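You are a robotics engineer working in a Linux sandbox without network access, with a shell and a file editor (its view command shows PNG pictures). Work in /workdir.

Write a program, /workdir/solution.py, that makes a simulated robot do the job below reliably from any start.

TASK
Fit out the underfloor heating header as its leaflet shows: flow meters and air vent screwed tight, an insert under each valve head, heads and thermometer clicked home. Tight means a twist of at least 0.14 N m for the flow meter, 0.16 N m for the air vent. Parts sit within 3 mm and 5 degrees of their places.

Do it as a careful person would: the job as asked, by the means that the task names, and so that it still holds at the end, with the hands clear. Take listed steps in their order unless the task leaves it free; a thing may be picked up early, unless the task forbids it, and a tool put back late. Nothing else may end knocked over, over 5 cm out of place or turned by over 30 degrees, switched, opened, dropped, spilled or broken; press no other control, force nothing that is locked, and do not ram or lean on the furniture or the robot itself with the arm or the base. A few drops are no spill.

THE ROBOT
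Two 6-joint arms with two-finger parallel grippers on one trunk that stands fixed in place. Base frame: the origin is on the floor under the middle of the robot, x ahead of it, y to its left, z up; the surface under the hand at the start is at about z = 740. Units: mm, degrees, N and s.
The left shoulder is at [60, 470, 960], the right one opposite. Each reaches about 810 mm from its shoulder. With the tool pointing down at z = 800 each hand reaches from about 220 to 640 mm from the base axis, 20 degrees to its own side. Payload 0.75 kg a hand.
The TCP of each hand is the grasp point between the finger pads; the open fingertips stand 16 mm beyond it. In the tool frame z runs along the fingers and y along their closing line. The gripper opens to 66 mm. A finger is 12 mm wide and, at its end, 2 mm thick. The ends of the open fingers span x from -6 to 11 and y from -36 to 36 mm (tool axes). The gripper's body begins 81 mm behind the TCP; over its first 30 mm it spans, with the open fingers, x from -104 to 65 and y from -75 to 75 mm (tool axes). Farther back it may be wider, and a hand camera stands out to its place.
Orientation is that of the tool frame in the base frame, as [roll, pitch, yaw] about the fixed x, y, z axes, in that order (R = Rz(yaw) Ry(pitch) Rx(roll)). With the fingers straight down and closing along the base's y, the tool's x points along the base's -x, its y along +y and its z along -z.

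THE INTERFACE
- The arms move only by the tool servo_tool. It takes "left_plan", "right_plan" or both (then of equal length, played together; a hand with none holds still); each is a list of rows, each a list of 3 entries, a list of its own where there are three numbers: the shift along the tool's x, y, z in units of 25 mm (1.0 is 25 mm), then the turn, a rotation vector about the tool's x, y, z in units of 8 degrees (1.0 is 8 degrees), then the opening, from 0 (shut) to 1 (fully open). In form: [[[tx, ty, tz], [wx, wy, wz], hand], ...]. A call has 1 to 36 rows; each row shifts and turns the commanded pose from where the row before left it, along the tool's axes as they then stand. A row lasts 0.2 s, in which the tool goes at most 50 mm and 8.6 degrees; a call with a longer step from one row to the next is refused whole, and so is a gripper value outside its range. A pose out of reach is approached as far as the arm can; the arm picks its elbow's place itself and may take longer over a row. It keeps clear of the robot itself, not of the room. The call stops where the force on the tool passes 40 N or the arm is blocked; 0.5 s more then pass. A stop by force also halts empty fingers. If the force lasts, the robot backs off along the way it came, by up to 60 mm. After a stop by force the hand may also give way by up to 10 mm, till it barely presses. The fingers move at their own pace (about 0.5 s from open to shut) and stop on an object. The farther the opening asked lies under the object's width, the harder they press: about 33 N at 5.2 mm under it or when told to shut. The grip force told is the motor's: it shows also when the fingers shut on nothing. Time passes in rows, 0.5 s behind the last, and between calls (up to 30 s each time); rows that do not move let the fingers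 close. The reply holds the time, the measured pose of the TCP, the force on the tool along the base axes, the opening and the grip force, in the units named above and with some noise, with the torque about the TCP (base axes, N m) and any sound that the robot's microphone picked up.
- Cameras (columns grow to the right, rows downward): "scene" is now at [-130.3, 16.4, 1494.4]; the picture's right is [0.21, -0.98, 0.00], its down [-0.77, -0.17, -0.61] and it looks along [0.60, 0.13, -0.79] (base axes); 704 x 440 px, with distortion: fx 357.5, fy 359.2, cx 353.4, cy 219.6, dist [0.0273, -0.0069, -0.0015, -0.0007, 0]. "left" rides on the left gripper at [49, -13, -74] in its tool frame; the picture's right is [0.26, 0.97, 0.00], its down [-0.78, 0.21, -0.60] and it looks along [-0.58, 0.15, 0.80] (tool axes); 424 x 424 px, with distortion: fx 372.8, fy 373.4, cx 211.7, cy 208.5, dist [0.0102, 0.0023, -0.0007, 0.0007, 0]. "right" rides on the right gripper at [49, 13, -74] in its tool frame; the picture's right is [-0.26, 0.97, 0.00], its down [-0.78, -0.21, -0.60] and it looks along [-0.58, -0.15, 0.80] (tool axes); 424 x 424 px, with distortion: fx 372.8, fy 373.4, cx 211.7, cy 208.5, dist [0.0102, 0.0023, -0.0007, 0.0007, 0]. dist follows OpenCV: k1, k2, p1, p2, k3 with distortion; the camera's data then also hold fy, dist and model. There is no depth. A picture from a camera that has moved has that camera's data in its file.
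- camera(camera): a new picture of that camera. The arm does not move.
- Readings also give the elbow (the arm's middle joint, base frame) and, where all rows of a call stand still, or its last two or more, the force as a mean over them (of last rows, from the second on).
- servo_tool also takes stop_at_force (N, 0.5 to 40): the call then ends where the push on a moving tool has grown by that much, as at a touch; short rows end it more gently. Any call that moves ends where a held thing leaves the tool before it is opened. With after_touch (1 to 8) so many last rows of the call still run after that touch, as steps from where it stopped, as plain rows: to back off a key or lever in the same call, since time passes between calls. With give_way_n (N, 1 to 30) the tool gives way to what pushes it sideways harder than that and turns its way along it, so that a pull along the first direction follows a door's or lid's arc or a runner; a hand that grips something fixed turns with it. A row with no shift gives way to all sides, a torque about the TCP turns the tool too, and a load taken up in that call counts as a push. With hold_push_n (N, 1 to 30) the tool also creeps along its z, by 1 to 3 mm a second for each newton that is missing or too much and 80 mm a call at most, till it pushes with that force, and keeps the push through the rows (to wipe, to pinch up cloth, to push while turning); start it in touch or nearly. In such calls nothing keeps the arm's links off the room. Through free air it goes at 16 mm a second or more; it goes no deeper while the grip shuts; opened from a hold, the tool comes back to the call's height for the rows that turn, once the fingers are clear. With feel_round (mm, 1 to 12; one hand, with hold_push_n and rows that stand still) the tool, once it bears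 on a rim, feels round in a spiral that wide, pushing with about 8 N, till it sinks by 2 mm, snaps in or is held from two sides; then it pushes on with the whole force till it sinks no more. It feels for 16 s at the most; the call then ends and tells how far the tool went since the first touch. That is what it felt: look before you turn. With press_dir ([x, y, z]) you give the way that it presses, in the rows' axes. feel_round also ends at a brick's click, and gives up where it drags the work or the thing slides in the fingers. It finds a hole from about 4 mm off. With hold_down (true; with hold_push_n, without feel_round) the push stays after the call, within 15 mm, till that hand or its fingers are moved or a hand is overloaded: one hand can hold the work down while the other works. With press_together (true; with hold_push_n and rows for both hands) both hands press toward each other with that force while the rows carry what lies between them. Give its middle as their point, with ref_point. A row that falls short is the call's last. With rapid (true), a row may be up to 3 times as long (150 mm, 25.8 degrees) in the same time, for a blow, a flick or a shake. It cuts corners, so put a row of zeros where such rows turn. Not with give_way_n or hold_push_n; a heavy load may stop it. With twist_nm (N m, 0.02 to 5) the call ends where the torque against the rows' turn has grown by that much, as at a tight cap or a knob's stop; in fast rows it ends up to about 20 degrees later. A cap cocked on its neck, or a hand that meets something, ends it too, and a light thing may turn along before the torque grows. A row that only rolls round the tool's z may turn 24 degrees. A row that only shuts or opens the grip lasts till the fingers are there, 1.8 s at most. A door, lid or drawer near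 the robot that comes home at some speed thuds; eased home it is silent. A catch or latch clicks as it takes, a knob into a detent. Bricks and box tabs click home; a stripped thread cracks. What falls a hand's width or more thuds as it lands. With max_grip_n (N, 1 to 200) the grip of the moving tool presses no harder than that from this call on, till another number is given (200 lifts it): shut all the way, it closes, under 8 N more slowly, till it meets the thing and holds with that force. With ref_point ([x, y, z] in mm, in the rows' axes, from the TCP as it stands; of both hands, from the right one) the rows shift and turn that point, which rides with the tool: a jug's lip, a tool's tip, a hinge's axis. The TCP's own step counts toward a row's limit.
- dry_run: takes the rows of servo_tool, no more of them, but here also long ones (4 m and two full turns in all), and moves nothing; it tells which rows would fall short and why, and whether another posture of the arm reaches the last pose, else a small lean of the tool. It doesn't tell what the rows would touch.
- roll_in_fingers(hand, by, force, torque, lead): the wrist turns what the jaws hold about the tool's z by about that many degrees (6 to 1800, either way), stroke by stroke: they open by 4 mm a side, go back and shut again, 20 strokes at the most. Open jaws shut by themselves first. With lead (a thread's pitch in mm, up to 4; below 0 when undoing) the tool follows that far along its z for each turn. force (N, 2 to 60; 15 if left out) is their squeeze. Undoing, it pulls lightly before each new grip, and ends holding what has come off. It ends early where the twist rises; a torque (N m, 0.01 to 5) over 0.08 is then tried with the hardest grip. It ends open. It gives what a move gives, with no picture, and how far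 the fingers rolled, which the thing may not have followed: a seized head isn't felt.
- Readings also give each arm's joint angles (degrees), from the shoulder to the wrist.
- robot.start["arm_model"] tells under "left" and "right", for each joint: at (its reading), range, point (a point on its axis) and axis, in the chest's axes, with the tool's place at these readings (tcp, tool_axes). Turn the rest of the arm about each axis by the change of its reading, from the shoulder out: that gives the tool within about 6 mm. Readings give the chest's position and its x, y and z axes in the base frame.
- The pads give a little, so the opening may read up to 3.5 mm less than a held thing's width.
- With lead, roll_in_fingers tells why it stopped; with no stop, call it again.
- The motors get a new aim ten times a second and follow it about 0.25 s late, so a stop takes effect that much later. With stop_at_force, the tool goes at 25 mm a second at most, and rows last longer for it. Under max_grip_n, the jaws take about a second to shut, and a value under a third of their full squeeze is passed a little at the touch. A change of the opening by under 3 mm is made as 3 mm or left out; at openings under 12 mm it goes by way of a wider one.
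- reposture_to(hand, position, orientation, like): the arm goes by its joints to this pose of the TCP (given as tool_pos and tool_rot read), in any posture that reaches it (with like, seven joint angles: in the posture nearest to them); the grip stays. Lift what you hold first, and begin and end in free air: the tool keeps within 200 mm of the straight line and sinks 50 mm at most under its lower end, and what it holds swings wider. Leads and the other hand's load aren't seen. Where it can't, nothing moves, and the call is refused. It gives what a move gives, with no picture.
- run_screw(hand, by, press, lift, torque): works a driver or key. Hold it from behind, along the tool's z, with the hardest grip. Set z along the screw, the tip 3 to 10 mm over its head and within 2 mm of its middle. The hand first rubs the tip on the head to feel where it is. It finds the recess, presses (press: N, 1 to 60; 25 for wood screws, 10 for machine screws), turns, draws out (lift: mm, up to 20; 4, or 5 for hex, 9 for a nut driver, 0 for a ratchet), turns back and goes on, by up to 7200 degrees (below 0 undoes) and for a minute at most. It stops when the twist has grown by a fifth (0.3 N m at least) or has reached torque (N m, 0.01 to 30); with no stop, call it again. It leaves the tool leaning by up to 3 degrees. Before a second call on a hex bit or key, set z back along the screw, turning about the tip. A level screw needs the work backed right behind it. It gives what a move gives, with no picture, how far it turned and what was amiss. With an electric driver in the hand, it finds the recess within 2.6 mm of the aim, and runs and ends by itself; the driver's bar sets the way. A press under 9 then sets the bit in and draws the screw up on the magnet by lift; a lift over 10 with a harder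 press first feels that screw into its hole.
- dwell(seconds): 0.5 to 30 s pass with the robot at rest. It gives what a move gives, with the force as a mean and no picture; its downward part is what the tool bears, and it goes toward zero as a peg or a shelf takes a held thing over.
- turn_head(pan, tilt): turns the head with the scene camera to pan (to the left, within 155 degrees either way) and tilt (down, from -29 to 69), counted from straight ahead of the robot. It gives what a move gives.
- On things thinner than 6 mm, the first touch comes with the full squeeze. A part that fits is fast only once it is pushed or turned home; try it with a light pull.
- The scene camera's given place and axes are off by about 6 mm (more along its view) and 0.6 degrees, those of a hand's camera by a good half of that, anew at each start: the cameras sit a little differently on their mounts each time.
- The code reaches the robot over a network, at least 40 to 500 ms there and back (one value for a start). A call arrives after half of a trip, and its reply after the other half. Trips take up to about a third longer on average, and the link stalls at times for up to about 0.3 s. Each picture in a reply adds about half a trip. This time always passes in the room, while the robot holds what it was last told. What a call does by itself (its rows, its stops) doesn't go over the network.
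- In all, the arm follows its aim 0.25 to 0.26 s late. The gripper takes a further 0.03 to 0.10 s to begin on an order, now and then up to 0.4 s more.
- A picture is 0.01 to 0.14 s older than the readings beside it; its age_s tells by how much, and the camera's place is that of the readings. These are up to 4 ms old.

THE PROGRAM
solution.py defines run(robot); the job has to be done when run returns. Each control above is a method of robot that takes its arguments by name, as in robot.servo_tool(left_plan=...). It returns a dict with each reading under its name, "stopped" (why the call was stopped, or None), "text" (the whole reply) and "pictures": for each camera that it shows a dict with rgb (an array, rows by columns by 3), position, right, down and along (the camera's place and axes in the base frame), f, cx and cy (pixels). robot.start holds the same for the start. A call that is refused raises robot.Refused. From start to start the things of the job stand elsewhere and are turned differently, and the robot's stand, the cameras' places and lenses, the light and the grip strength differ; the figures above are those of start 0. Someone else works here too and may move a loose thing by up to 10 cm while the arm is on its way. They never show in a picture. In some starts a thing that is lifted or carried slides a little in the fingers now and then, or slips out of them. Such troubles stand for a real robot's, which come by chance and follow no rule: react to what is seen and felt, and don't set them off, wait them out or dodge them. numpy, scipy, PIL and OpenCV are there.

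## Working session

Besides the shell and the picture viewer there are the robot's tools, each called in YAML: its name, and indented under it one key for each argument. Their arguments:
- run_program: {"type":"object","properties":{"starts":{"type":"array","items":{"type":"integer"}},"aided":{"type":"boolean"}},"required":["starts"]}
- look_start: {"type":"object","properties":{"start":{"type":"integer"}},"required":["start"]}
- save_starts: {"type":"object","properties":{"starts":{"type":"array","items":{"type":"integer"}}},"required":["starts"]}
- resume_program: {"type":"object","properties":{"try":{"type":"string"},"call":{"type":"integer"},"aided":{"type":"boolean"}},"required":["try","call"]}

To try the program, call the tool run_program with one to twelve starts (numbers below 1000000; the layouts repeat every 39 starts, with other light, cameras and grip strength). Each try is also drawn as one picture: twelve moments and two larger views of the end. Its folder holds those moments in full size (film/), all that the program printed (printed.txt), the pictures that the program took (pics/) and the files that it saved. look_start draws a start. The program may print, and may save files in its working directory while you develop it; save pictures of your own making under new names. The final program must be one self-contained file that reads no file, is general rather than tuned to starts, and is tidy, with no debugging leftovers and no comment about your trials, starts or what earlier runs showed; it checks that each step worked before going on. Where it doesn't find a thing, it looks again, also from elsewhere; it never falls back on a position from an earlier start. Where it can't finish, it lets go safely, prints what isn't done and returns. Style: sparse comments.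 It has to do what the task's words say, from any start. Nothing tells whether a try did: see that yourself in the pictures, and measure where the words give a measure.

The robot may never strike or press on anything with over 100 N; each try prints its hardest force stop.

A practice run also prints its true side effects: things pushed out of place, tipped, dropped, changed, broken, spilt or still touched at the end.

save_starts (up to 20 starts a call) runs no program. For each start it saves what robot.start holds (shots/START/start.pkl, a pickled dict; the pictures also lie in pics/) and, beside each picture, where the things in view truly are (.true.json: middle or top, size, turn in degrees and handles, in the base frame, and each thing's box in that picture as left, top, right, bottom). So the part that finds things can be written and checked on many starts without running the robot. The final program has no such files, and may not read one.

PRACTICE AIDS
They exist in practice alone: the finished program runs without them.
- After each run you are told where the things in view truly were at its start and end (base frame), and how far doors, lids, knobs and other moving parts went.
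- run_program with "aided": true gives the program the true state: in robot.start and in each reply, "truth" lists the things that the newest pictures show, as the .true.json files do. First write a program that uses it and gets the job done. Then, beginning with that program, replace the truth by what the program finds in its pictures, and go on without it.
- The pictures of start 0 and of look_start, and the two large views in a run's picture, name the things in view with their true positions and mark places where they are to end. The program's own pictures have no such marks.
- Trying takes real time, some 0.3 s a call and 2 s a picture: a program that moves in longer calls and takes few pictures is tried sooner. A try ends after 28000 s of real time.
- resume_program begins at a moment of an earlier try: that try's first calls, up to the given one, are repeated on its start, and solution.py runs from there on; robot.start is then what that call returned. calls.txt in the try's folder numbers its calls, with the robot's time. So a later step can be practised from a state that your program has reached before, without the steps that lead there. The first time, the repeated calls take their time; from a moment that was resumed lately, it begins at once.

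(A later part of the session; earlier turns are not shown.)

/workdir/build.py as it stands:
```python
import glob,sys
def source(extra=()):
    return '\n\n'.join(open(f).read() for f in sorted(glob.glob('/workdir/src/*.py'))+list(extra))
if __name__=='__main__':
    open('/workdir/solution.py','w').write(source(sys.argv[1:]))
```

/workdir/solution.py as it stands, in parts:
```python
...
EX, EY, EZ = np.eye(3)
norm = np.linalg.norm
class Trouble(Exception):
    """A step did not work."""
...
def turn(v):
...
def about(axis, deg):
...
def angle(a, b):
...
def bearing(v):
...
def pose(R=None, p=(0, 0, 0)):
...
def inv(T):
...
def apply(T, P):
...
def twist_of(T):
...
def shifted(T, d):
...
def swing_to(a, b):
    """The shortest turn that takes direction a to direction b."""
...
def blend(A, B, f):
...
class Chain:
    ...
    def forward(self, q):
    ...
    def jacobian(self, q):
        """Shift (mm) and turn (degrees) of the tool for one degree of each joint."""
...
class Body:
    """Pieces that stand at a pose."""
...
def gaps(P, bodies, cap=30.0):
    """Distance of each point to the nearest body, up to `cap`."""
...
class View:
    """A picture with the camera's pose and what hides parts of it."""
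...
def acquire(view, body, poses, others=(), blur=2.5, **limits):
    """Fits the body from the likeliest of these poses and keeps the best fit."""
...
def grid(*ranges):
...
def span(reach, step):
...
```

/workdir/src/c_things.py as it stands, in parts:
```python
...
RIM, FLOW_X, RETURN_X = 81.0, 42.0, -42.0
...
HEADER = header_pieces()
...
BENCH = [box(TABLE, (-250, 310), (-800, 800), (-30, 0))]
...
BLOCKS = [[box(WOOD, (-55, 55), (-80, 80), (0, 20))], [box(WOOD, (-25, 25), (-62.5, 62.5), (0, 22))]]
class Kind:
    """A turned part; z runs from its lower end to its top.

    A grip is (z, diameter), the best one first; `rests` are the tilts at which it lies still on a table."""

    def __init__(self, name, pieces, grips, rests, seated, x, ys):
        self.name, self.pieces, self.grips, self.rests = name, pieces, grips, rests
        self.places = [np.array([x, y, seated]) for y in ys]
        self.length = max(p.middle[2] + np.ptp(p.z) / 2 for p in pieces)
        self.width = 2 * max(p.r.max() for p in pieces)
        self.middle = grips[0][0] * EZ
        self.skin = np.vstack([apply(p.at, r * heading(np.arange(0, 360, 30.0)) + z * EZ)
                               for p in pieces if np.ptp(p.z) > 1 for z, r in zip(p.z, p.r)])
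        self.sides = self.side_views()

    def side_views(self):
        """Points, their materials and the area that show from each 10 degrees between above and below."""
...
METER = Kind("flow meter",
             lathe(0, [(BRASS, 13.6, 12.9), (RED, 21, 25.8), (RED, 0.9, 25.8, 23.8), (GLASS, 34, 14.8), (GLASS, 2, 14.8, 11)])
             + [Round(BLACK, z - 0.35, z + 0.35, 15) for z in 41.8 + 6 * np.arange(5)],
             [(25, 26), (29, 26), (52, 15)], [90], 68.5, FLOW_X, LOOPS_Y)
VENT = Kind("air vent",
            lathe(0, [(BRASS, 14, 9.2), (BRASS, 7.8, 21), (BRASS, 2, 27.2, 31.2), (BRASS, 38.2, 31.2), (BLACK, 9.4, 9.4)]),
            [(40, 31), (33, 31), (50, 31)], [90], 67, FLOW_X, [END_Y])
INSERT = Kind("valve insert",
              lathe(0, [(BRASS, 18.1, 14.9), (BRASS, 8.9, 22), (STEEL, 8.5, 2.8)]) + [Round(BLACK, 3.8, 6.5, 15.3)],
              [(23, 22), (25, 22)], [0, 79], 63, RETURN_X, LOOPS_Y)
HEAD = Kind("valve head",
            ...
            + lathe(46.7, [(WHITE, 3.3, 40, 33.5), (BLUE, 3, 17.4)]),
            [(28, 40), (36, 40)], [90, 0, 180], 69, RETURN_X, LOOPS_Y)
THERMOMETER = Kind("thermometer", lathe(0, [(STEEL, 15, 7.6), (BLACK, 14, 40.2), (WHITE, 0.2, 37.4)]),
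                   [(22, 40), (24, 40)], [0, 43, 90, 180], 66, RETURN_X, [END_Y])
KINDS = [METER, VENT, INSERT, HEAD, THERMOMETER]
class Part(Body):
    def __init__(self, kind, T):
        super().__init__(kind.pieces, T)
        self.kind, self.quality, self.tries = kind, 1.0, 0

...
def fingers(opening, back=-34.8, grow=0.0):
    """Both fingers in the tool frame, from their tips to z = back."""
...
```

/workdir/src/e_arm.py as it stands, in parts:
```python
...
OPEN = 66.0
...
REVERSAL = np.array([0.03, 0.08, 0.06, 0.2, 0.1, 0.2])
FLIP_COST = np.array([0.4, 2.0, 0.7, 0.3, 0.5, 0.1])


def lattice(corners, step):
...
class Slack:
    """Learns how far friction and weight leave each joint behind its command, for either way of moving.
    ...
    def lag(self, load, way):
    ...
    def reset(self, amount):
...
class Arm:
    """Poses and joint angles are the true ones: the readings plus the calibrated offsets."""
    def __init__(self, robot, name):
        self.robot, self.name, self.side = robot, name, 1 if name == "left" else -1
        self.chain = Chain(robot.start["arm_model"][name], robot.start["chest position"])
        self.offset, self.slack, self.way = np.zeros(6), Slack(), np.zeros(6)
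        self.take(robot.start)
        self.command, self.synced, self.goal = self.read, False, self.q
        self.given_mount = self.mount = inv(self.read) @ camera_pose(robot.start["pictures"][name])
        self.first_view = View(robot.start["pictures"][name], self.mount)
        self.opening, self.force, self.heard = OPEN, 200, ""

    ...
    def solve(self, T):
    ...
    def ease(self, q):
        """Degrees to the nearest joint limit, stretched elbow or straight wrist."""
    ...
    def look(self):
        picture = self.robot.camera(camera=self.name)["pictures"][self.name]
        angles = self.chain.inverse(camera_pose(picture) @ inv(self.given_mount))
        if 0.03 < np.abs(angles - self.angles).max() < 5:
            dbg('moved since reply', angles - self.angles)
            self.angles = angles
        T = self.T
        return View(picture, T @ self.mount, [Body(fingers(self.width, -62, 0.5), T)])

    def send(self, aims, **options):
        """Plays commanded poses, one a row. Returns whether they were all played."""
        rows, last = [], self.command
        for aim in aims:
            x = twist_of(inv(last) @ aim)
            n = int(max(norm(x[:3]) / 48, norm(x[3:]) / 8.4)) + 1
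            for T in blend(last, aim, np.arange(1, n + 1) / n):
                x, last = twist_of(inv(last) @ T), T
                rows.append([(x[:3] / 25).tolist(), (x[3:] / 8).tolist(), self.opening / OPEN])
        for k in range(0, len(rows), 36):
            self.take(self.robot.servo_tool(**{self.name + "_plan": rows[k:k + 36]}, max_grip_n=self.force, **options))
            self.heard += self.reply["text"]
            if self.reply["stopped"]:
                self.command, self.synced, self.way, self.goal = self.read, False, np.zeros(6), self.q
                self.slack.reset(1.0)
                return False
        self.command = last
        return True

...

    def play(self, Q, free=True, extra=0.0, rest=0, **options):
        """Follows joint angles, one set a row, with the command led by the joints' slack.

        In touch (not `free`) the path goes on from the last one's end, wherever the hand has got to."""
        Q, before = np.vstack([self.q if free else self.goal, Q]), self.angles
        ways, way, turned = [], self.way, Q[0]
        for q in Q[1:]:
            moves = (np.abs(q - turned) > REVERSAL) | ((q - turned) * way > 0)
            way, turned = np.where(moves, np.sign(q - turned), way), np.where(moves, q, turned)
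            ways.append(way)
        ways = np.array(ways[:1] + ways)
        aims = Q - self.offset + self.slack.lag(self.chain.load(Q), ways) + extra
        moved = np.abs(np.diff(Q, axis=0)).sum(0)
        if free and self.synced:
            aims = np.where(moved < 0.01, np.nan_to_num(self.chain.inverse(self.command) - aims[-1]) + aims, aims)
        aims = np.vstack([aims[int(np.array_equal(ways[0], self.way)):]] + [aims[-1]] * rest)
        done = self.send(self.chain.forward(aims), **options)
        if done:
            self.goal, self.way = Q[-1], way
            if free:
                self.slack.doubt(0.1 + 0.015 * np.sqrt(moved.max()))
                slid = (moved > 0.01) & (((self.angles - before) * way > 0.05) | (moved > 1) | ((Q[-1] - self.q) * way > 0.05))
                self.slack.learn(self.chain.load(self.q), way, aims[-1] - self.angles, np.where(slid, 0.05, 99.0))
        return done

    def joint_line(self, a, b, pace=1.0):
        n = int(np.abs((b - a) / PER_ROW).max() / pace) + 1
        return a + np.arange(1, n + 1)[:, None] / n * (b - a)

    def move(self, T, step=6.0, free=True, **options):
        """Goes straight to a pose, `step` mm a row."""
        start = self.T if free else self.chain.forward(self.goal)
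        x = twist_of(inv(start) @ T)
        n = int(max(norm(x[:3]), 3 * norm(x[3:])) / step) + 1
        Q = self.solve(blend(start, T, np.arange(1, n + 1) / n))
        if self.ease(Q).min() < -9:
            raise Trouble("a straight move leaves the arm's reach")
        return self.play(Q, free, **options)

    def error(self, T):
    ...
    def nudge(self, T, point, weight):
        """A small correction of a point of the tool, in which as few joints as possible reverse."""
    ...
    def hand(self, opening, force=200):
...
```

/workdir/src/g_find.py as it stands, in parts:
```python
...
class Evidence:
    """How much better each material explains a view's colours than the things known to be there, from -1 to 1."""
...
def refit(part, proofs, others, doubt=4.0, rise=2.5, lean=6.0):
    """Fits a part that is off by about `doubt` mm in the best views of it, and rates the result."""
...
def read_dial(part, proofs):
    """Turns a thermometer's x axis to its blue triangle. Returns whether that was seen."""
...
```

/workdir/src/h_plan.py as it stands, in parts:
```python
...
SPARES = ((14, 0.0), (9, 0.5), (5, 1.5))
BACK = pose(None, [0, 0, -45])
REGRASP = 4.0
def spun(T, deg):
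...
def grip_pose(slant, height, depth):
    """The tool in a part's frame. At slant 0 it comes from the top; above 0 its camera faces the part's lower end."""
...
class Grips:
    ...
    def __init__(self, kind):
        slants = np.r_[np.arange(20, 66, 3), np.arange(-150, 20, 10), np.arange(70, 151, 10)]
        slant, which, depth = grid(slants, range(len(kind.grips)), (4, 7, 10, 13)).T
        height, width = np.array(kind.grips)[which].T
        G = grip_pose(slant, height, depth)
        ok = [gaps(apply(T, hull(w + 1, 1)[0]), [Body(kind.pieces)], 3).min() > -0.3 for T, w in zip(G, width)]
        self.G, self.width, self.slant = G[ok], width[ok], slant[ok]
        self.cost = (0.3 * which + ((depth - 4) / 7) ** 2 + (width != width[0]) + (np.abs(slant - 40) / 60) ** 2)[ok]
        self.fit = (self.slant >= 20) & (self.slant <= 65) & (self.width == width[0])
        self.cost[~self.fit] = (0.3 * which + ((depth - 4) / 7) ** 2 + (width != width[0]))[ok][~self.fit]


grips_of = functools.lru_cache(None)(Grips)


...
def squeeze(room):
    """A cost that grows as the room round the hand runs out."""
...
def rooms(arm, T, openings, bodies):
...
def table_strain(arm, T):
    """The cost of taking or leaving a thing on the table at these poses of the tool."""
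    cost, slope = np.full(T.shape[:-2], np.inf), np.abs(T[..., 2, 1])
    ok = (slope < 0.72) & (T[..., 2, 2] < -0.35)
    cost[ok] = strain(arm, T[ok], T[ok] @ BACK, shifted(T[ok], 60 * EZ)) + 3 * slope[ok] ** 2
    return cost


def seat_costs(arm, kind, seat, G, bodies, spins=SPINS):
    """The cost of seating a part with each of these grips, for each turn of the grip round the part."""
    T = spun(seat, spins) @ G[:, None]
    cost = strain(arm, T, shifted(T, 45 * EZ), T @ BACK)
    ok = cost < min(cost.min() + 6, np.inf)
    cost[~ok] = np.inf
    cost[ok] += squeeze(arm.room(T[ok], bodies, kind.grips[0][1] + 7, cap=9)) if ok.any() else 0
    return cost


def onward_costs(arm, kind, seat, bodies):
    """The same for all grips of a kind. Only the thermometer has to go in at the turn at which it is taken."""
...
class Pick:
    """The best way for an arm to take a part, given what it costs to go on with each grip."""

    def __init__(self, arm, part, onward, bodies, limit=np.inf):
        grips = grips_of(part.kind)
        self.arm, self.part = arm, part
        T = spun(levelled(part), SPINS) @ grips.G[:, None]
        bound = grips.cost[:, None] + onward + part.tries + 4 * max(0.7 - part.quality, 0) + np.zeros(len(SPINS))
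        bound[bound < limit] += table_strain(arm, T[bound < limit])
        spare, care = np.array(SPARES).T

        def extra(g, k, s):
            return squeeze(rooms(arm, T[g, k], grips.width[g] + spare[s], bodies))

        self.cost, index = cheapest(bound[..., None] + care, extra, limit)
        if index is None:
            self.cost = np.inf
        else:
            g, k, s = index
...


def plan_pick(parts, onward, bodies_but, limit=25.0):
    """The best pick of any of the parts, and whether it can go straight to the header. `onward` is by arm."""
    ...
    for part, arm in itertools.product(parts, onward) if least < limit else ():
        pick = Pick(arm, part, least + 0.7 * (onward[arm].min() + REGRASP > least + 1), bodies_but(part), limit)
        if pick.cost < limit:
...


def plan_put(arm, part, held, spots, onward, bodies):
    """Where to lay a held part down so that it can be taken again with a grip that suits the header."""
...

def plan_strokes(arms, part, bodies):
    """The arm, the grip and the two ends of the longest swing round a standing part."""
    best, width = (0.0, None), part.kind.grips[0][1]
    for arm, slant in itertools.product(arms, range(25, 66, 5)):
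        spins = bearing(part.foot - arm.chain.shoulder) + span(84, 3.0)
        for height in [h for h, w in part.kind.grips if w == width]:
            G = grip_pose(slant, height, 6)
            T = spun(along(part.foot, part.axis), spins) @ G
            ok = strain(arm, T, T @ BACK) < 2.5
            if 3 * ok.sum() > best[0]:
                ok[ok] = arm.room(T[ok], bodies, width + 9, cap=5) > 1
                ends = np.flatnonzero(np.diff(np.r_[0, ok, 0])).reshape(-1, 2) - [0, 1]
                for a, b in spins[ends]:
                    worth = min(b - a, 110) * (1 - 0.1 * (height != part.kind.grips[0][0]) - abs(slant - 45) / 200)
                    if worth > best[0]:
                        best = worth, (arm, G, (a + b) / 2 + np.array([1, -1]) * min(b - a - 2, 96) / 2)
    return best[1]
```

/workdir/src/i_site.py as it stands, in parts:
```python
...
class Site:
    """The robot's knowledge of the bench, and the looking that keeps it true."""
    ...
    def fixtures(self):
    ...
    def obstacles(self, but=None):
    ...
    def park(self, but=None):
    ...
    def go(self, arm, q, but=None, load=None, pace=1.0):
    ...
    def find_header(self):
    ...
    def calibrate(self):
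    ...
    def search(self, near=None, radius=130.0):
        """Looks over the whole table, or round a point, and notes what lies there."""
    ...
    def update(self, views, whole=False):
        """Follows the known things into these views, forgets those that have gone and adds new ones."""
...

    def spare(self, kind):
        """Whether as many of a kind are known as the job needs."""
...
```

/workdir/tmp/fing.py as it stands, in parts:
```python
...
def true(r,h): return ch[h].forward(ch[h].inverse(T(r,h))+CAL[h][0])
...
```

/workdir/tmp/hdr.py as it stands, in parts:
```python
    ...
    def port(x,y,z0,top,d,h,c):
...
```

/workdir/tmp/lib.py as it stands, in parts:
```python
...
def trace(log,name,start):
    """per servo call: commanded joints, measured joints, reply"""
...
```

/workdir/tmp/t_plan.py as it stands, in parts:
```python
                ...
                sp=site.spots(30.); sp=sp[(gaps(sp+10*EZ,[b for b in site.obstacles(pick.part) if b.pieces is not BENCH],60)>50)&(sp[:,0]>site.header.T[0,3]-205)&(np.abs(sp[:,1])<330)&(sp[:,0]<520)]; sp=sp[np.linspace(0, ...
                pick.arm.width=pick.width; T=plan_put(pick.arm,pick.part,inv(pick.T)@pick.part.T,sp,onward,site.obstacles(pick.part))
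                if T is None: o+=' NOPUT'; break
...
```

```bash
cd /workdir && python3 - <<'E'
import re
def sub(f,a,b,n=1):
    s=open(f).read(); assert a in s,(f,a); open(f,'w').write(s.replace(a,b,n))
# things
f='src/c_things.py'
sub(f,'''    A grip is (z, diameter), the best one first; `rests` are the tilts at which it lies still on a table."""

    def __init__(self, name, pieces, grips, rests, seated, x, ys):
        self.name, self.pieces, self.grips, self.rests = name, pieces, grips, rests
''','''    A grip is (z, diameter), the best one first; `rests` are the tilts at which it lies still on a table.
    It is let go `proud` mm above its place."""

    def __init__(self, name, pieces, grips, rests, seated, proud, x, ys):
        self.name, self.pieces, self.grips, self.rests, self.proud = name, pieces, grips, rests, proud
''')
sub(f,'[90], 68.5, FLOW_X','[90], 68.5, 4.6, FLOW_X'); sub(f,'[90], 67, FLOW_X','[90], 67, 4.6, FLOW_X')
sub(f,'[0, 79], 63, RETURN_X','[0, 79], 63, 3, RETURN_X'); sub(f,'[90, 0, 180], 69, RETURN_X','[90, 0, 180], 69, 0, RETURN_X'); sub(f,'[0, 43, 90, 180], 66, RETURN_X','[0, 43, 90, 180], 66, 0, RETURN_X')
sub(f,'self.kind, self.quality, self.tries = kind, 1.0, 0','self.kind, self.quality, self.tries, self.moves, self.views = kind, 1.0, 0, 0, ()')
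# arm
f='src/e_arm.py'
sub(f,'''FLIP_COST = np.array([0.4, 2.0, 0.7, 0.3, 0.5, 0.1])
''','''FLIP_COST = np.array([0.4, 2.0, 0.7, 0.3, 0.5, 0.1])
STIFFNESS = np.array([2.4, 7.0, 5.0, 1.2, 1.2, 0.31])  # N m for each degree that a joint lags
''')
sub(f,'''        T = self.T
        return View(picture, T @ self.mount, [Body(fingers(self.width, -62, 0.5), T)])
''','''        T = self.T
        view = View(picture, T @ self.mount, [Body(fingers(self.width, -62, 0.5), T)])
        dbg_set(view, call=self.robot.n, name=self.name)
        return view
''')
sub(f,'''                self.command, self.synced, self.way, self.goal = self.read, False, np.zeros(6), self.q
                self.slack.reset(1.0)
''','''                self.command, self.way, self.goal, self.lead = self.read, np.zeros(6), self.q, np.zeros(6)
                self.synced = False
                self.slack.reset(0.3)
''')
sub(f,'self.offset, self.slack, self.way = np.zeros(6), Slack(), np.zeros(6)','self.offset, self.slack, self.way, self.lead = np.zeros(6), Slack(), np.zeros(6), np.zeros(6)')
sub(f,'''    def play(self, Q, free=True, extra=0.0, rest=0, **options):
        """Follows joint angles, one set a row, with the command led by the joints' slack.

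        In touch (not `free`) the path goes on from the last one's end, wherever the hand has got to."""
''','''    def play(self, Q, free=True, push=0.0, rest=0, **options):
        """Follows joint angles, one set a row, with the command led by the joints' slack.

        In touch (not `free`) the path goes on from the last one's end, wherever the hand has got to,
        and the command may lead further, so as to push down with `push` newtons."""
''')
sub(f,'''        aims = Q - self.offset + self.slack.lag(self.chain.load(Q), ways) + extra
''','''        lead = -push * np.degrees(self.chain.jacobian(Q[-1])[2]) / 1000 / STIFFNESS
        aims = Q - self.offset + self.slack.lag(self.chain.load(Q), ways) + np.linspace(self.lead, lead, len(Q))
''')
sub(f,'self.goal, self.way = Q[-1], way\n','self.goal, self.way, self.lead = Q[-1], way, lead\n')
sub(f,'''    def joint_line(self''','''    def relax(self):
        """Takes back any push, so that the hand stays where it is when it lets go."""
        self.goal, self.way, self.lead = self.q, np.zeros(6), np.zeros(6)
        T = self.chain.forward(self.angles + self.slack.lag(self.chain.load(self.q), self.way))
        self.send(blend(self.command, T, [0.5, 1]))

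    def torque(self, point):
        """The twist on the hand about the upright through a point."""
        force, torque = (np.array(self.reply[self.name + key]) for key in ("_ft_force", "_wrist_torque"))
        return (torque + np.cross(self.T[:3, 3] - point, force) / 1000)[2]

    def joint_line(self''')
sub(f,'''    def move(self, T, step=6.0, free=True, **options):
        """Goes straight to a pose, `step` mm a row."""
        start = self.T if free else self.chain.forward(self.goal)
        x = twist_of(inv(start) @ T)
        n = int(max(norm(x[:3]), 3 * norm(x[3:])) / step) + 1
''','''    def move(self, T, step=6.0, free=True, rows=1, **options):
        """Goes straight to a pose, `step` mm a row."""
        start = self.T if free else self.chain.forward(self.goal)
        x = twist_of(inv(start) @ T)
        n = int(max(norm(x[:3]), 3 * norm(x[3:])) / step) + rows
''')
# plan
f='src/h_plan.py'
s=open(f).read()
a=s.index("        self.cost = (0.3 * which + ((depth - 4) / 7) ** 2 + (width != width[0]) + (np.abs"); b=s.index("grips_of =")
s=s[:a]+'''        self.fit = (self.slant >= 20) & (self.slant <= 65) & (self.width == width[0])
        self.cost = (0.3 * which + ((depth - 4) / 7) ** 2 + (width != width[0]))[ok]
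        self.cost[self.fit] += ((self.slant[self.fit] - (22 if kind is THERMOMETER else 42)) / 30) ** 2


'''+s[b:]
s=s.replace("+ 3 * slope[ok] ** 2\n","+ 3 * slope[ok] ** 2 + 1 + T[ok][:, 2, 2]\n")
s=s.replace("    T = spun(seat, spins) @ G[:, None]\n","    T = spun(shifted(seat, kind.proud * EZ), spins) @ G[:, None]\n")
s=s.replace('''    """The best way for an arm to take a part, given what it costs to go on with each grip."""
''','''    """The best way for an arm to take a part, given what it costs to go on with each grip.

    It is `ready` if the hand already stands before the part."""
''')
s=s.replace('''        bound[bound < limit] += table_strain(arm, T[bound < limit])
        spare, care = np.array(SPARES).T

        def extra(g, k, s):
            return squeeze(rooms(arm, T[g, k], grips.width[g] + spare[s], bodies))
''','''        away = inv(arm.T) @ T @ BACK
        near = (norm(away[..., :3, 3], axis=-1) < 25) & (np.trace(away[..., :3, :3], axis1=-2, axis2=-1) > 2.9)
        bound += 0.6 * ~near
        bound[bound < limit] += table_strain(arm, T[bound < limit])
        spare, care = np.array(SPARES).T

        def extra(g, k, s):
            openings = grips.width[g] + spare[s]
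            room = rooms(arm, T[g, k], openings, bodies)
            ok = room > -5
            room[ok] = np.minimum(room[ok], rooms(arm, T[g, k][ok] @ pose(None, [0, 0, -25]), openings[ok], bodies))
            return squeeze(room)
''')
s=s.replace('''grips.width[g] + spare[s]
            dbg_set''','''grips.width[g] + spare[s]
            self.ready = near[g, k]
            dbg_set''')
s=s.replace("pick = Pick(arm, part, least + 0.7 * (onward[arm].min() + REGRASP > least + 1), bodies_but(part), limit)","detour = least + 2 * part.moves + 0.7 * (onward[arm].min() + REGRASP > least + 1)\n        pick = Pick(arm, part, detour, bodies_but(part), limit)")
a=s.index("def plan_strokes")
s=s[:a]+'''def plan_strokes(arms, part, bodies):
    """The arm, the grip and the two ends of the longest swing round a standing part."""
    width, options, best = part.kind.grips[0][1], [], (6.0, None)
    heights = [h for h, w in part.kind.grips if w == width]
    for arm, slant, height, depth in itertools.product(arms, range(25, 66, 3), heights, (6, 10)):
        spins, G = bearing(part.foot - arm.chain.shoulder) + span(70, 2.0), grip_pose(slant, height, depth)
        ok = arm.ease(arm.solve(spun(pose(None, part.foot), spins) @ G)) > 0
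        merit = 1 - 0.1 * (height != heights[0]) - 0.15 * (depth > 6) - abs(slant - 43) / 200
        options.append((min(2 * ok.sum(), 90) * merit, merit, arm, G, spins, ok))
    for most, merit, arm, G, spins, ok in sorted(options, key=lambda o: -o[0]):
        if most > best[0]:
            ok[ok] = arm.room(spun(pose(None, part.foot), spins[ok]) @ G, bodies, width + 9, cap=5) > 1
            for a, b in spins[np.flatnonzero(np.diff(np.r_[0, ok, 0])).reshape(-1, 2) - [0, 1]]:
                if min(b - a, 90) * merit > best[0]:
                    best = min(b - a, 90) * merit, (arm, G, (a + b) / 2 + np.array([1, -1]) * min(b - a, 84) / 2)
    if best[1] is None:
        raise Trouble("there is no room to turn the %s" % part.kind.name)
    return best[1]
'''
open(f,'w').write(s)
f='src/i_site.py'
sub(f,'''    def spare(self, kind):''','''    def clear_spots(self, count=14):
        """Places on the table, well apart, where a part may be laid down."""
        P = self.spots(15.0)
        x, y, z = apply(inv(self.header.T), P).T
        P = P[(x > -205) & (x < 100) & (np.abs(y) < 380) & (z < 1)]
        clear = gaps(P + 10 * EZ, [b for b in self.obstacles() if b.pieces is not BENCH], 80)
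        merit, spots = clear - np.abs(P[:, 1]) / 15 - P[:, 0] / 15, []
        for k in np.argsort(-merit):
            if len(spots) < count and clear[k] > 40 and all(norm(P[k] - s) > 50 for s in spots):
                spots.append(P[k])
        if not spots:
            raise Trouble("there is no clear place on the table")
        return np.array(spots)

    def header_in(self, view, place, others):
        """The header's pose as this view shows it round one port."""
        header = Body(HEADER, self.header.T)
        pivot = header.T @ pose(None, [*place[:2], RIM])
        others = [*others, *(b for b in self.bodies(self.header) if b not in others)]
        agreement = fit(header, [view], others, (2, 2, 2, 0.3, 0.3, 0.3), ((12, 7), (7, 4), (4, 2.5), (3, 1.5)), pivot)[0]
        dbg('    header', agreement, twist_of(inv(pivot) @ header.T @ inv(self.header.T) @ pivot))
        return header.T if agreement > 0.2 else self.header.T

    def spare(self, kind):''')
E
cat > src/j_carry.py <<'E'
# ---------------------------------------------------------------- a part in the hand

FINE = np.array([1, 1, 0.25, 0.35, 0.35, 0.1])
PROBES = [(0, 0), (0, 0), (1.2, 0), (-1.2, 0), (0, 1.1), (0, -1.1), (2.3, 0), (-2.3, 0)]


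def approach(site, pick):
    """Brings the open fingers round the part, checking on the way that it still lies there."""
    arm, part = pick.arm, pick.part
    grip = inv(part.T) @ pick.T
    arm.hand(pick.opening)
    arm.move(pick.T @ BACK)
    arm.move(pick.T @ pose(None, [0, 0, -16]))
    view = arm.look()
    trial = refit(Part(part.kind, part.T), [Evidence(view, site.fixtures())], site.bodies(part), 2.0, 1.5, 2.0)
    dbg('  close', trial.quality, trial.middle - part.middle, angle(trial.axis, part.axis))
    snap('close', [view], [trial], site.bodies(part))
    if trial.quality < 0.42:
        arm.move(pick.T @ BACK)
        return False
    part.T = trial.T
    T = part.T @ grip
    arm.move(T @ pose(None, [0, 0, -4]), 3)
    arm.move(T, 2)
    if norm(arm.error(T)[:3]) > 1.2:
        arm.nudge(T, np.zeros(3), np.array([1, 1, 1, 0.3, 0.3, 0.3]))
    dbg('  at grip', arm.error(T))
    return True


class Carry:
    """A part between the fingers; `held` is its pose in the tool's frame."""

    def __init__(self, site, pick):
        self.site, self.arm, self.part, self.width = site, pick.arm, pick.part, pick.width
        self.kind, self.held = pick.part.kind, inv(pick.arm.T) @ pick.part.T
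        self.centre()

    def centre(self):
        axis = self.held[:3, 2]
        self.held = pose(swing_to(axis, axis * [1, 0, 1]) @ self.held[:3, :3], self.held[:3, 3] * [1, 0, 1])

    def holds(self):
        return 4 < self.arm.width < self.width + 3

    def check(self):
        if not self.holds():
            raise Trouble("the %s is not in the hand" % self.kind.name)
        self.part.T = self.arm.T @ self.held

    def load(self):
        return apply(self.held, self.kind.skin)

    def lift(self):
        self.arm.hand(0, 12)
        self.arm.hand(0)
        dbg('  shut', self.arm.width, self.arm.reply[self.arm.name + '_gripper_force'])
        self.arm.move(shifted(self.arm.T, 60 * EZ))
        self.sense()

    def sense(self):
        """Looks how the part sits in the fingers. Returns the view."""
        self.check()
        view, before = self.arm.look(), self.held
        self.centre()
        self.check()
        axis = self.held[:3, 2]
        pivot = self.arm.T @ pose(np.c_[np.cross(EY, axis), EY, axis])
        for scale in (1, 2.5):
            slides = grid(span(4, 1), [0], span(11, 1), [0], span(18, 3), [0]) * scale
            poses = pivot @ pose(turn(slides[:, 3:]), slides[:, :3]) @ inv(pivot) @ self.arm.T @ self.held
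            agreement = acquire(view, self.part, poses, self.site.bodies(), spread=(2, 0.7, 2, 1, 4, 0.01), pivot=pivot)[0]
            if agreement > 0.3:
                break
        else:
            raise Trouble("the %s is not made out in the hand" % self.kind.name)
        if self.kind is THERMOMETER:
            read_dial(self.part, [Evidence(view, self.site.fixtures())])
        self.held = inv(self.arm.T) @ self.part.T
        dbg('    in hand', agreement, 'slid', twist_of(inv(pivot) @ self.part.T @ inv(before) @ inv(self.arm.T) @ pivot),
            'slant', bearing(-self.held[[2, 0], 2]), 'w', self.arm.width)
        snap('hand', [view], [self.part], self.site.bodies())
        return view

    def tool(self, T):
        return T @ inv(self.held)

    def bring(self, T):
        q = self.arm.solve(self.tool(T))
        if self.arm.ease(q) < -9:
            raise Trouble("the %s cannot be carried there" % self.kind.name)
        self.site.go(self.arm, q, load=self.load(), pace=0.8)
        self.check()

    def release(self, spare=12):
        self.arm.relax()
        self.part.T = self.arm.T @ self.held
        self.arm.hand(self.width + spare, 20)
        self.arm.move(self.arm.T @ BACK, 5)

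    def lay_down(self, onward):
        site, arm, part = self.site, self.arm, self.part
        T = plan_put(arm, part, self.held, site.clear_spots(), onward, site.obstacles())
        if T is None:
            raise Trouble("the %s cannot be laid down" % self.kind.name)
        dbg('  put', apply(T, self.kind.middle), angle(T[:3, 2], EZ))
        self.bring(shifted(T, 45 * EZ))
        self.sense()
        arm.move(self.tool(shifted(T, 10 * EZ)))
        arm.move(self.tool(shifted(T, -3 * EZ)), 2, free=False, rest=1)
        self.check()
        dbg('  down', twist_of(inv(T) @ part.T), part.middle - apply(T, self.kind.middle))
        self.release()
        part.moves += 1

    def seat_turn(self, seat):
        """The turn of the seat that suits this grip best, and its cost."""
        spins = np.zeros(1) if self.kind is THERMOMETER else np.arange(0, 360, 4.0)
        cost = seat_costs(self.arm, self.kind, seat, inv(self.held)[None], self.site.obstacles(), spins)[0]
        cost = cost + (np.roll(cost, 2).clip(0, 5) + np.roll(cost, -2).clip(0, 5)) / 10
        return spins[cost.argmin()], cost.min()

    def enter(self, index):
        """Sets the part's lower end into its port."""
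        site, arm, place = self.site, self.arm, self.kind.places[index]
        seat = site.seat(self.kind, index)
        spin, header = self.seat_turn(seat)[0], site.header.T

        def over(height, aside=(0, 0)):
            return header @ pose(None, [*place[:2], RIM + height]) @ pose(about(EZ, 180 + spin)) @ pose(None, [*aside, 0])

        def standing():
            self.check()
            return twist_of(inv(over(0)) @ self.part.T)

        self.bring(over(42))
        self.sense()
        spin, cost = self.seat_turn(seat)
        if cost > 12:
            raise Trouble("the %s has slid too far in the fingers" % self.kind.name)
        for probe in PROBES:
            aside = about(EZ, bearing(inv(self.held)[:3, 2]))[:2, :2] @ probe
            for height in (23, 10, 4):
                if height > 9:
                    arm.move(self.tool(over(height)), 4)
                else:
                    for z in (7, height):
                        arm.nudge(self.tool(over(z, aside)), self.held[:3, 3], FINE)
                view = self.sense()
                header = site.header_in(view, place, [self.part])
                dbg('   over', height, standing())
                snap('over', [view], [self.part, Body(HEADER, header)], site.bodies(site.header))
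            for z in (2.5, 1.5, 0.8):
                if norm(standing()[:2] - aside) > 0.3 and standing()[2] > z - 0.3:
                    arm.nudge(self.tool(over(z, aside)), self.held[:3, 3], FINE)
                    dbg('   nudged', standing())
            rim = shifted(arm.T, -standing()[2] * EZ)
            for depth in (3, 7, 12):
                arm.move(shifted(rim, -depth * EZ), 1.5, free=False, rest=1)
                dbg('   down', depth, standing(), arm.reply[arm.name + '_ft_force'])
                if standing()[2] < -3.5:
                    return rim
            arm.move(shifted(rim, 24 * EZ), 4, free=False, rest=1)
            if standing()[2] < 9:
                return rim
        raise Trouble("the %s does not go into its port" % self.kind.name)

    def push(self, rim, index, forces):
        """Pushes the part on into its port, harder and harder, until it clicks. Returns whether it did."""
        arm, full = self.arm, RIM - self.kind.places[index][2] - self.kind.proud
        arm.heard = ""
        arm.move(shifted(rim, -full * EZ), 1.5, free=False, rest=1)
        for force in forces:
            depth = min(rim[2, 3] - arm.T[2, 3] + 1, full + 2)
            done = arm.move(shifted(rim, -max(depth, rim[2, 3] - arm.chain.forward(arm.goal)[2, 3]) * EZ), 1.5, False, 3, push=force, rest=2)
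            dbg('   push', force, arm.error(rim), arm.reply[arm.name + '_ft_force'], arm.width)
            self.check()
            if "click" in arm.heard or not done:
                break
        return "click" in arm.heard
E
cat > src/k_job.py <<'E'
# ---------------------------------------------------------------- the job

class Job:
    def __init__(self, robot):
        self.site, self.carry, self.done = Site(robot), None, set()
        self.onward = None

    def prepare(self):
        self.site.find_header()
        self.site.calibrate()
        self.site.search()

    def order(self, kind):
        """The ports in an order in which no fitted part stands in the way of the next."""
        site, grips = self.site, grips_of(kind)
        arm = site.arms[kind not in (METER, INSERT)]
        ports = list(range(len(kind.places)))[::-arm.side]
        G, bodies = grips.G[grips.fit][::5], site.obstacles()
        first = next((i for i in ports if seat_costs(arm, kind, site.seat(kind, i), G, bodies).min() < 3), ports[-1])
        return sorted(ports, key=lambda i: abs(i - first))

    def choose(self, kind):
        """Brings a hand before the part that is best to take, and makes sure of where that lies."""
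        site, searches, looked = self.site, 0, None
        for _ in range(12):
            pick, direct = plan_pick([p for p in site.loose if p.kind is kind], self.onward, site.obstacles)
            if pick is None:
                if searches == 2:
                    break
                searches += 1
                site.search()
                continue
            dbg(' pick', pick.arm.name, pick.part.middle, 'slant', pick.slant, 'cost', pick.cost, pick.onward, 'open', pick.opening - pick.width, direct, pick.ready)
            arm, part = pick.arm, pick.part
            if pick.ready and looked in part.views:
                return pick
            site.go(arm, arm.solve(pick.T @ BACK))
            arm.hand(OPEN)
            looked = arm.look()
            site.update([looked])
            if part not in site.loose:
                site.search(part.middle)
            elif looked not in part.views:
                part.tries += 1
        raise Trouble("no %s is found that can be taken" % kind.name)

    def fetch(self, kind, index):
        """Ends with a part in a grip that suits the port."""
        site, seat = self.site, self.site.seat(kind, index)
        self.onward = {arm: onward_costs(arm, kind, seat, site.obstacles()) for arm in site.arms}
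        least = min(cost.min() for cost in self.onward.values())
        for _ in range(8):
            pick = self.choose(kind)
            if not approach(site, pick):
                pick.part.tries += 1
                continue
            self.carry = Carry(site, pick)
            site.loose.remove(pick.part)
            self.carry.lift()
            cost = self.carry.seat_turn(seat)[1]
            dbg('  seat cost', cost, least)
            if pick.width == kind.grips[0][1] and cost < least + 4 + pick.part.moves:
                return
            self.lay_down()
        raise Trouble("no good grip on the %s" % kind.name)

    def lay_down(self):
        carry = self.carry
        carry.lay_down(self.onward)
        self.carry = None
        self.site.loose.append(carry.part)
        self.site.update([carry.arm.look()])

    def measure(self, arm, key):
        """Looks at a part in its port. Returns how far it stands above its place, and the header's pose in this view."""
        site, (kind, index) = self.site, key
        part, view = site.fitted[key], arm.look()
        header = Body(HEADER, site.header_in(view, kind.places[index], []))
        others = [header] + [b for b in site.bodies(part) if b is not site.header]
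        seat = header.T @ inv(site.header.T) @ site.seat(kind, index)
        poses = shifted(pose(swing_to(part.axis, EZ) @ part.T[:3, :3], seat[:3, 3]), grid([0], [0], np.arange(-3, 20, 0.5)))
        agreement = acquire(view, part, poses, others, 2.0, spread=(0.7, 0.7, 3, 2, 2, 0.01), pivot=seat)[0]
        snap('measure', [view], [part, header], others[1:])
        part.T = site.header.T @ inv(header.T) @ part.T
        dbg('   stands', agreement, twist_of(inv(site.seat(kind, index)) @ part.T))
        if agreement < 0.2:
            raise Trouble("the %s is not seen in its port" % kind.name)
        return part.foot[2] - site.seat(kind, index)[2, 3], header.T

    def screw(self, key):
        """Turns a part clockwise, stroke by stroke, until it is down and the fingers slip on it."""
        site, (kind, index) = self.site, key
        part, width = site.fitted[key], kind.grips[0][1]
        arm, G, (start, end) = plan_strokes(site.arms, Part(kind, site.seat(kind, index)), site.obstacles(part))
        dbg('  strokes', arm.name, start - end, 'slant', angle(G[:3, 2], -EZ), G[2, 3])
        spins = np.linspace(start, end, int((start - end) / 6) + 3)
        site.go(arm, arm.solve(spun(pose(None, part.foot), start) @ G @ BACK))
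        arm.hand(width + 10, 25)
        twists, seated = [], 0
        for _ in range(int(2600 / (start - end))):
            if len(twists) % int(300 / (start - end)) == 0:
                height, header = self.measure(arm, key)
                foot = apply(header, kind.places[index] + np.clip(height - 0.6, 0, 6) * EZ)
                swing = spun(pose(None, foot), spins) @ G
                arm.move(swing[0], 4)
            arm.hand(0, 25)
            gripped = arm.width
            arm.play(arm.solve(swing[1:]), free=False, rest=1)
            twists.append(arm.torque(foot))
            dbg('    stroke', len(twists), gripped, round(twists[-1], 2), arm.reply[arm.name + '_ft_force'], arm.error(swing[-1]))
            arm.hand(width + 10, 25)
            arm.play(arm.solve(swing[-2::-1]), rest=1)
            seated += (start - end) * (height < 0.7)
            if seated > 450:
                break
        arm.move(swing[0] @ BACK)
        self.measure(arm, key)

    def fit(self, key):
        site, (kind, index) = self.site, key
        if key not in site.fitted:
            if not self.carry:
                self.fetch(kind, index)
                dbg_point(self, 'held')
            carry = self.carry
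            rim = carry.enter(index)
            clicked = carry.push(rim, index, (4, 8) if kind in (METER, VENT, INSERT) else (4, 8, 12, 16, 20, 24, 28))
            dbg('  clicked', clicked)
            carry.release()
            site.fitted[key], self.carry = carry.part, None
            self.measure(carry.arm, key)
            dbg_point(self, 'placed')
        if kind in (METER, VENT):
            self.screw(key)

    def recover(self):
        """Frees the hands after a step has failed."""
        carry = self.carry
        if carry and carry.holds():
            carry.arm.relax()
            carry.arm.move(shifted(carry.arm.T, 30 * EZ))
            self.lay_down()
        elif carry:
            self.carry = None
            carry.arm.relax()
            carry.arm.hand(carry.width + 12)
            self.site.search(carry.part.middle)

    def work(self):
        for kind in KINDS:
            for key in [(kind, index) for index in self.order(kind)]:
                for _ in range(4):
                    if key in self.done:
                        break
                    try:
                        dbg('==', kind.name, key[1])
                        dbg_point(self, 'begin')
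                        self.fit(key)
                        self.done.add(key)
                    except Trouble as trouble:
                        dbg('TROUBLE', trouble)
                        self.recover()
        self.site.park()
E
cat > tmp/dev.py <<'E'
import pickle,time,os,traceback,json
np.set_printoptions(suppress=True,linewidth=220,precision=2)
DEV={}
class Tap:
    """dev: logs all calls"""
    def __init__(s,robot,n=0): s._r=robot; s.start=robot.start; s.Refused=robot.Refused; s.log=[]; s.n=n; s.t=0; s.truth=None
    def __getattr__(s,k):
        f=getattr(s._r,k)
        def g(**a):
            r=f(**a); s.n+=1; s.t=r.get('t',s.t); s.truth=r.get('truth',s.truth)
            s.log.append((s.n,k,a,{x:y for x,y in r.items() if x!='pictures'}))
            if k!='camera':
                extra=[l for l in r['text'].split('\n') if l.strip() and not l.startswith(('t:','left','right','chest','head pan','truth'))]
                if extra: dbg('!!',' | '.join(extra)[:300])
            if s.n>DEV.get('most',3500): raise SystemExit
            return r
        return g
def fmt(x):
    if isinstance(x,(float,np.floating)): return '%.2f'%x
    if isinstance(x,(np.ndarray,list)) and np.ndim(x)==1 and len(x) and not isinstance(x[0],str): return '['+' '.join('%.1f'%v for v in x)+']'
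    return str(x)
def dbg(*a):
    if 'log' in DEV: print('%d'%DEV['robot'].n,*map(fmt,a),file=DEV['log'],flush=True)
def dbg_set(o,**k): o.__dict__.update(k)
def named():
    d={k:globals()[k] for k in('HEADER','LEAFLET','BENCH','NEIGHBOURS')}
    for i,k in enumerate(KINDS): d['k%d'%i]=k; d['p%d'%i]=k.pieces
    for i,k in enumerate(BLOCKS): d['b%d'%i]=k
    return d
def dump(obj,f,light=False):
    ids={id(v):k for k,v in named().items()}
    class P(pickle.Pickler):
        def persistent_id(s,o):
            if isinstance(o,Tap): return 'robot'
            if isinstance(o,type) and globals().get(o.__name__) is o and o.__module__==Arm.__module__: return 'c:'+o.__name__
            if isinstance(o,np.ndarray) and o.ndim==3 and o.dtype==np.float32 and o.shape[0]>400: return 'none'
            return ids.get(id(o))
    P(f).dump(obj)
def undump(f,robot=None):
    d=named()
    class U(pickle.Unpickler):
        def persistent_load(s,k): return robot if k=='robot' else None if k=='none' else globals()[k[2:]] if k[:2]=='c:' else d[k]
    return U(f).load()
def snap(tag,views,bodies,others=()):
    if 'snaps' in DEV: dump((DEV['robot'].n,tag,views,bodies,others),DEV['snaps']); DEV['snaps'].flush()
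def dbg_point(job,tag):
    r=DEV['robot']; os.makedirs('state',exist_ok=True); dump(job,open('state/%d.pkl'%r.n,'wb')); dbg('@',tag,'t',r.t,'cpu',time.process_time())
def dev_run(robot,body):
    resumed='arm_model' not in robot.start or robot.start.get('t',0)>0
    cfg=json.load(open('/workdir/tmp/resume.json')) if resumed else {}
    robot=Tap(robot,cfg.get('call',0)); DEV.update(robot=robot,log=open('log.txt','w'),snaps=open('snaps.pkl','wb'))
    try:
        body(undump(open('/workdir/runs/%s/state/%d.pkl'%(cfg['try'],cfg['call']),'rb'),robot) if resumed else Job(robot),resumed)
    except (Exception,SystemExit):
        dbg(traceback.format_exc()); print(traceback.format_exc()[-600:])
    finally:
        dbg('END t',robot.t,'cpu',time.process_time()); pickle.dump(robot.log,open('log.pkl','wb'))
E
cat > tmp/main.py <<'E'
def run(robot):
    def body(job,resumed):
        if not resumed: job.prepare()
        job.work()
        print('done',len(job.done))
    dev_run(robot,body)
E
python3 build.py tmp/dev.py tmp/main.py && python3 -c "
exec(open('/workdir/solution.py').read())" && export OMP_NUM_THREADS=1 OPENBLAS_NUM_THREADS=1 && sed -i 's/pick.arm.width=pick.width; T=plan_put/site.loose.remove(pick.part); sp=site.clear_spots(); site.loose.append(pick.part); pick.part.moves+=1; pick.arm.width=pick.width; T=plan_put/' tmp/t_plan.py && python3 tmp/t_plan.py 24 15 | cut -c1-250
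```

```text
start 24 [609.4  -76.68]
  meter 0 seat 0.9/1.4  | left sl 59 open 9 cost 4.3 (onward 1.0) || strokes left 28 sl 58   0.2+0.4s
  meter 1 seat inf/0.3  | left sl 90 open 14 cost 6.3 (onward 5.0) put [413.  79.] tilt 89 | right sl 50 open 14 cost 2.4 (onward 0.5) || strokes right 52 sl 51   0.3+2.6s
  meter 2 seat inf/0.1  | left sl -100 open 9 cost 10.8 (onward 4.8) put [413.  79.] tilt 89 | right sl 44 open 14 cost 2.0 (onward 0.1) || strokes right 80 sl 49   0.6+3.8s
  vent 0 seat inf/0.0  | right sl 90 open 14 cost 5.0 (onward 4.0) put [ 462. -416.] tilt 89 | right sl 44 open 14 cost 1.2 (onward 0.0) || strokes right 84 sl 42   1.4+1.1s
  insert 1 seat 0.8/0.3  | right sl 47 open 14 cost 2.7 (onward 1.7)   1.3+0.2s
  insert 2 seat 3.0/0.2  | left sl 0 open 14 cost 5.5 (onward 4.9) put [413.  64.] tilt 0 | right sl 47 open 14 cost 2.8 (onward 1.7)   1.4+2.3s
  insert 0 seat 0.3/0.4  | left sl 47 open 14 cost 2.7 (onward 1.8)   1.3+0.1s
  head 0 seat 0.0/0.1  | right sl 47 open 14 cost 1.1 (onward 0.2)   1.3+0.4s
  head 1 seat 2.6/0.0  | right sl 53 open 14 cost 1.4 (onward 0.1)   1.5+0.3s
  head 2 seat 21.1/0.0  | right sl 53 open 14 cost 1.9 (onward 0.0)   1.5+0.1s
  thermometer 0 seat inf/0.0  | right sl 20 open 14 cost 0.8 (onward 0.1)   1.6+0.1s
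start 15 [619.35 -30.7 ]Traceback (most recent call last):
  File "/workdir/tmp/t_plan.py", line 27, in <module>
    st=plan_strokes(site.arms,part,site.obstacles()); o+=' || strokes '+('NONE' if st is None else '%s %d sl %d'%(st[0].name,st[2][0]-st[2][1],angle(st[1][:3,2],-EZ)))
  File "/workdir/src/h_plan.py", line 202, in plan_strokes
    raise Trouble("there is no room to turn the %s" % part.kind.name)
Trouble: there is no room to turn the flow meter
```

```bash
cd /workdir && export OMP_NUM_THREADS=1 OPENBLAS_NUM_THREADS=1 && python3 - <<'E'
def sub(f,a,b,n=1):
    s=open(f).read(); assert a in s,(f,a); open(f,'w').write(s.replace(a,b,n))
f='src/h_plan.py'
sub(f,'''def plan_strokes(arms, part, bodies):
    """The arm, the grip and the two ends of the longest swing round a standing part."""
    width, options, best = part.kind.grips[0][1], [], (6.0, None)''','''def plan_strokes(arms, part, bodies, daring=0):
    """The arm, the grip and the two ends of the longest swing round a standing part."""
    width, options, best = part.kind.grips[0][1], [], (17.0 - 3 * daring, None)''')
sub(f,'spins) @ G)) > 0','spins) @ G)) > -2 * daring')
sub(f,'cap=5) > 1','cap=5) > 1 - daring')
sub(f,'''    if best[1] is None:
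        raise Trouble("there is no room to turn the %s" % part.kind.name)
    return best[1]''','''    if best[1] is None and daring == 4:
        raise Trouble("there is no room to turn the %s" % part.kind.name)
    return best[1] or plan_strokes(arms, part, bodies, daring + 1)''')
E
python3 tmp/t_plan.py 15 | head -5 | cut -c1-250; grep -h "hdr" runs/015_start15/printed.txt | tail -3; grep fingers runs/015_start15/printed.txt; python3 - <<'E'
import json,glob
for s in (0,15,24,29):
    t=json.load(open(glob.glob(f'/workdir/shots/{s}/pics/*scene.true.json')[0])); t=t if isinstance(t,list) else t.get('things',t)
    print(s,[(x['name'],x['centre'],x['yaw']) for x in t if x['name'] in('leaflet',) or 'head' in x['name'] and 'valve' not in x['name']])
E
```

```text
start 15 [619.35 -30.7 ]
  meter 1 seat 1.9/1.8  | left sl 59 open 14 cost 4.6 (onward 2.3) || strokes right 28 sl 61   0.1+0.3s
  meter 2 seat inf/0.3  | left sl -90 open 14 cost 6.1 (onward 5.0) put [424. 111.] tilt 89 | right sl 47 open 14 cost 3.8 (onward 0.5) || strokes right 52 sl 54   0.3+2.8s
  meter 0 seat 0.3/inf  | left sl 65 open 9 cost 6.0 (onward 0.4) || strokes left 52 sl 54   0.3+0.5s
  vent 0 seat inf/0.0  | right sl 50 open 14 cost 1.1 (onward 0.1) || strokes right 84 sl 49   0.9+0.1s
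right [ 18.  27. 101.  99.  21. 116.] agree 0.51 hdr [619.32 -30.71 738.62  -0.04] off [-0.44  0.3  -0.24  0.74 -3.25 -0.93]
right [ 14.  54.  46.  57.  61. 130.] agree 0.53 hdr [619.29 -30.7  738.78  -0.03] off [-0.44  0.25 -0.21  0.74 -3.28 -0.94]
right [  56.   28.   90.  -72.   32. -148.] agree 0.51 hdr [619.34 -30.71 738.55  -0.05] off [-0.41  0.29 -0.2   0.76 -3.35 -0.97]
fingers 0.9148169369092987
fingers 0.8172049545586142 [[-1.88  1.32  1.46  0.05  0.02 -0.23]
fingers 0.8064828884615619
fingers 0.8037026658613312 [[-1.96  1.34  1.13  0.04  0.04 -0.22]
0 [('leaflet', [721.0, 70.0, 873.0], -90.0)]
15 []
24 []
29 []Traceback (most recent call last):
  File "/workdir/tmp/t_plan.py", line 29, in <module>
    print(' ',kind.name.split()[-1],i,'seat %.1f/%.1f'%tuple(c.min() for c in onward.values()),o,'  %.1f+%.1fs'%(t1-t,time.time()-t1),flush=True)
    ~~~~~^^^^^^^^^^^^^^^^^^^^^^^^^^^^^^^^^^^^^^^^^^^^^^^^^^^^^^^^^^^^^^^^^^^^^^^^^^^^^^^^^^^^^^^^^^^^^^^^^^^^^^^^^^^^^^^^^^^^^^^^^^^^^^^^^^^^^^^^
BrokenPipeError: [Errno 32] Broken pipe
Exception ignored on flushing sys.stdout:
BrokenPipeError: [Errno 32] Broken pipe
```

```bash
cd /workdir && python3 build.py tmp/dev.py tmp/main.py
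```

```text
(no output)
```

run_program:
  starts: [0]

```text
start 0: the program ran to its end; ended at 2129 s after 905 calls; force stops 0; side effects: ufh head0 is still touched; picture: runs/016_start0/film.png
truly, at the start (base frame, mm): valve insert middle [618.0, 460.0, 758.0], turned -131.0 degrees; valve insert middle [414.0, 86.0, 758.0], turned 119.0 degrees; valve insert middle [377.0, 31.0, 758.0], turned -17.0 degrees; flow meter middle [363.0, 222.0, 753.0], turned -13.0 degrees; valve head middle [462.0, -134.0, 760.0], turned 82.0 degrees; flow meter middle [368.0, 329.0, 753.0], turned -38.0 degrees; valve head middle [329.0, 136.0, 760.0], turned -174.0 degrees; flow meter middle [364.0, 422.0, 753.0], turned -91.0 degrees; valve head middle [338.0, -113.0, 760.0], turned 18.0 degrees; air vent middle [583.0, -107.0, 756.0], turned -100.0 degrees; thermometer middle [373.0, -292.0, 755.0], turned 123.0 degrees; drilled block middle [477.0, 338.0, 750.0], turned -90.0 degrees; drilled block middle [557.0, -186.0, 751.0], turned -90.0 degrees; leaflet middle [721.0, 70.0, 873.0], turned -90.0 degrees
truly, at the end (base frame, mm): valve insert middle [466.0, 100.0, 832.0], turned -167.0 degrees; valve insert middle [467.0, 156.0, 831.0], turned 131.0 degrees; valve insert middle [471.0, 44.0, 833.0], turned -3.0 degrees; flow meter middle [549.0, 155.0, 844.0], turned 120.0 degrees; valve head middle [313.0, -1.0, 804.0], turned 0.0 degrees; flow meter middle [549.0, 100.0, 844.0], turned 103.0 degrees; valve head middle [329.0, 136.0, 760.0], turned -174.0 degrees; flow meter middle [549.0, 45.0, 844.0], turned 112.0 degrees; air vent middle [549.0, -25.0, 844.0], turned -112.0 degrees; thermometer middle [373.0, -292.0, 755.0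], turned 123.0 degrees; drilled block middle [554.0, -187.0, 751.0], turned -90.0 degrees; drilled block middle [477.0, 338.0, 750.0], turned -90.0 degrees; small flush button middle [402.0, 590.0, 752.0], turned -90.0 degrees; large flush button middle [477.0, 590.0, 752.0], turned -90.0 degrees; leaflet middle [721.0, 70.0, 873.0], turned -90.0 degrees; button bezel middle [397.0, 701.0, 746.0], turned -90.0 degrees
truly, parts that move: element tester range dial turns from 0 (shut) to 150 (open) degrees: 0 at the start, 0 to 0 on the way, 0 at the end; press tool jaw turns from 0 (shut) to 85 (open) degrees: -0 at the start, -0 to -0 on the way, -0 at the end
  File "solution.py", line 1953, in body
    job.work()
    ~~~~~~~~^^
  File "solution.py", line 1887, in work
    self.recover()
    ~~~~~~~~~~~~^^
  File "solution.py", line 1867, in recover
    self.lay_down()
    ~~~~~~~~~~~~~^^
  File "solution.py", line 1794, in lay_down
    carry.lay_down(self.onward)
    ~~~~~~~~~~~~~~^^^^^^^^^^^^^
  File "solution.py", line 1651, in lay_down
    self.sense()
    ~~~~~~~~~~^^
  File "solution.py", line 1619, in sense
    raise Trouble("the %s is not made out in the hand" % self.kind.name)
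<run_path>.Trouble: the valve head is not made out in the hand
```

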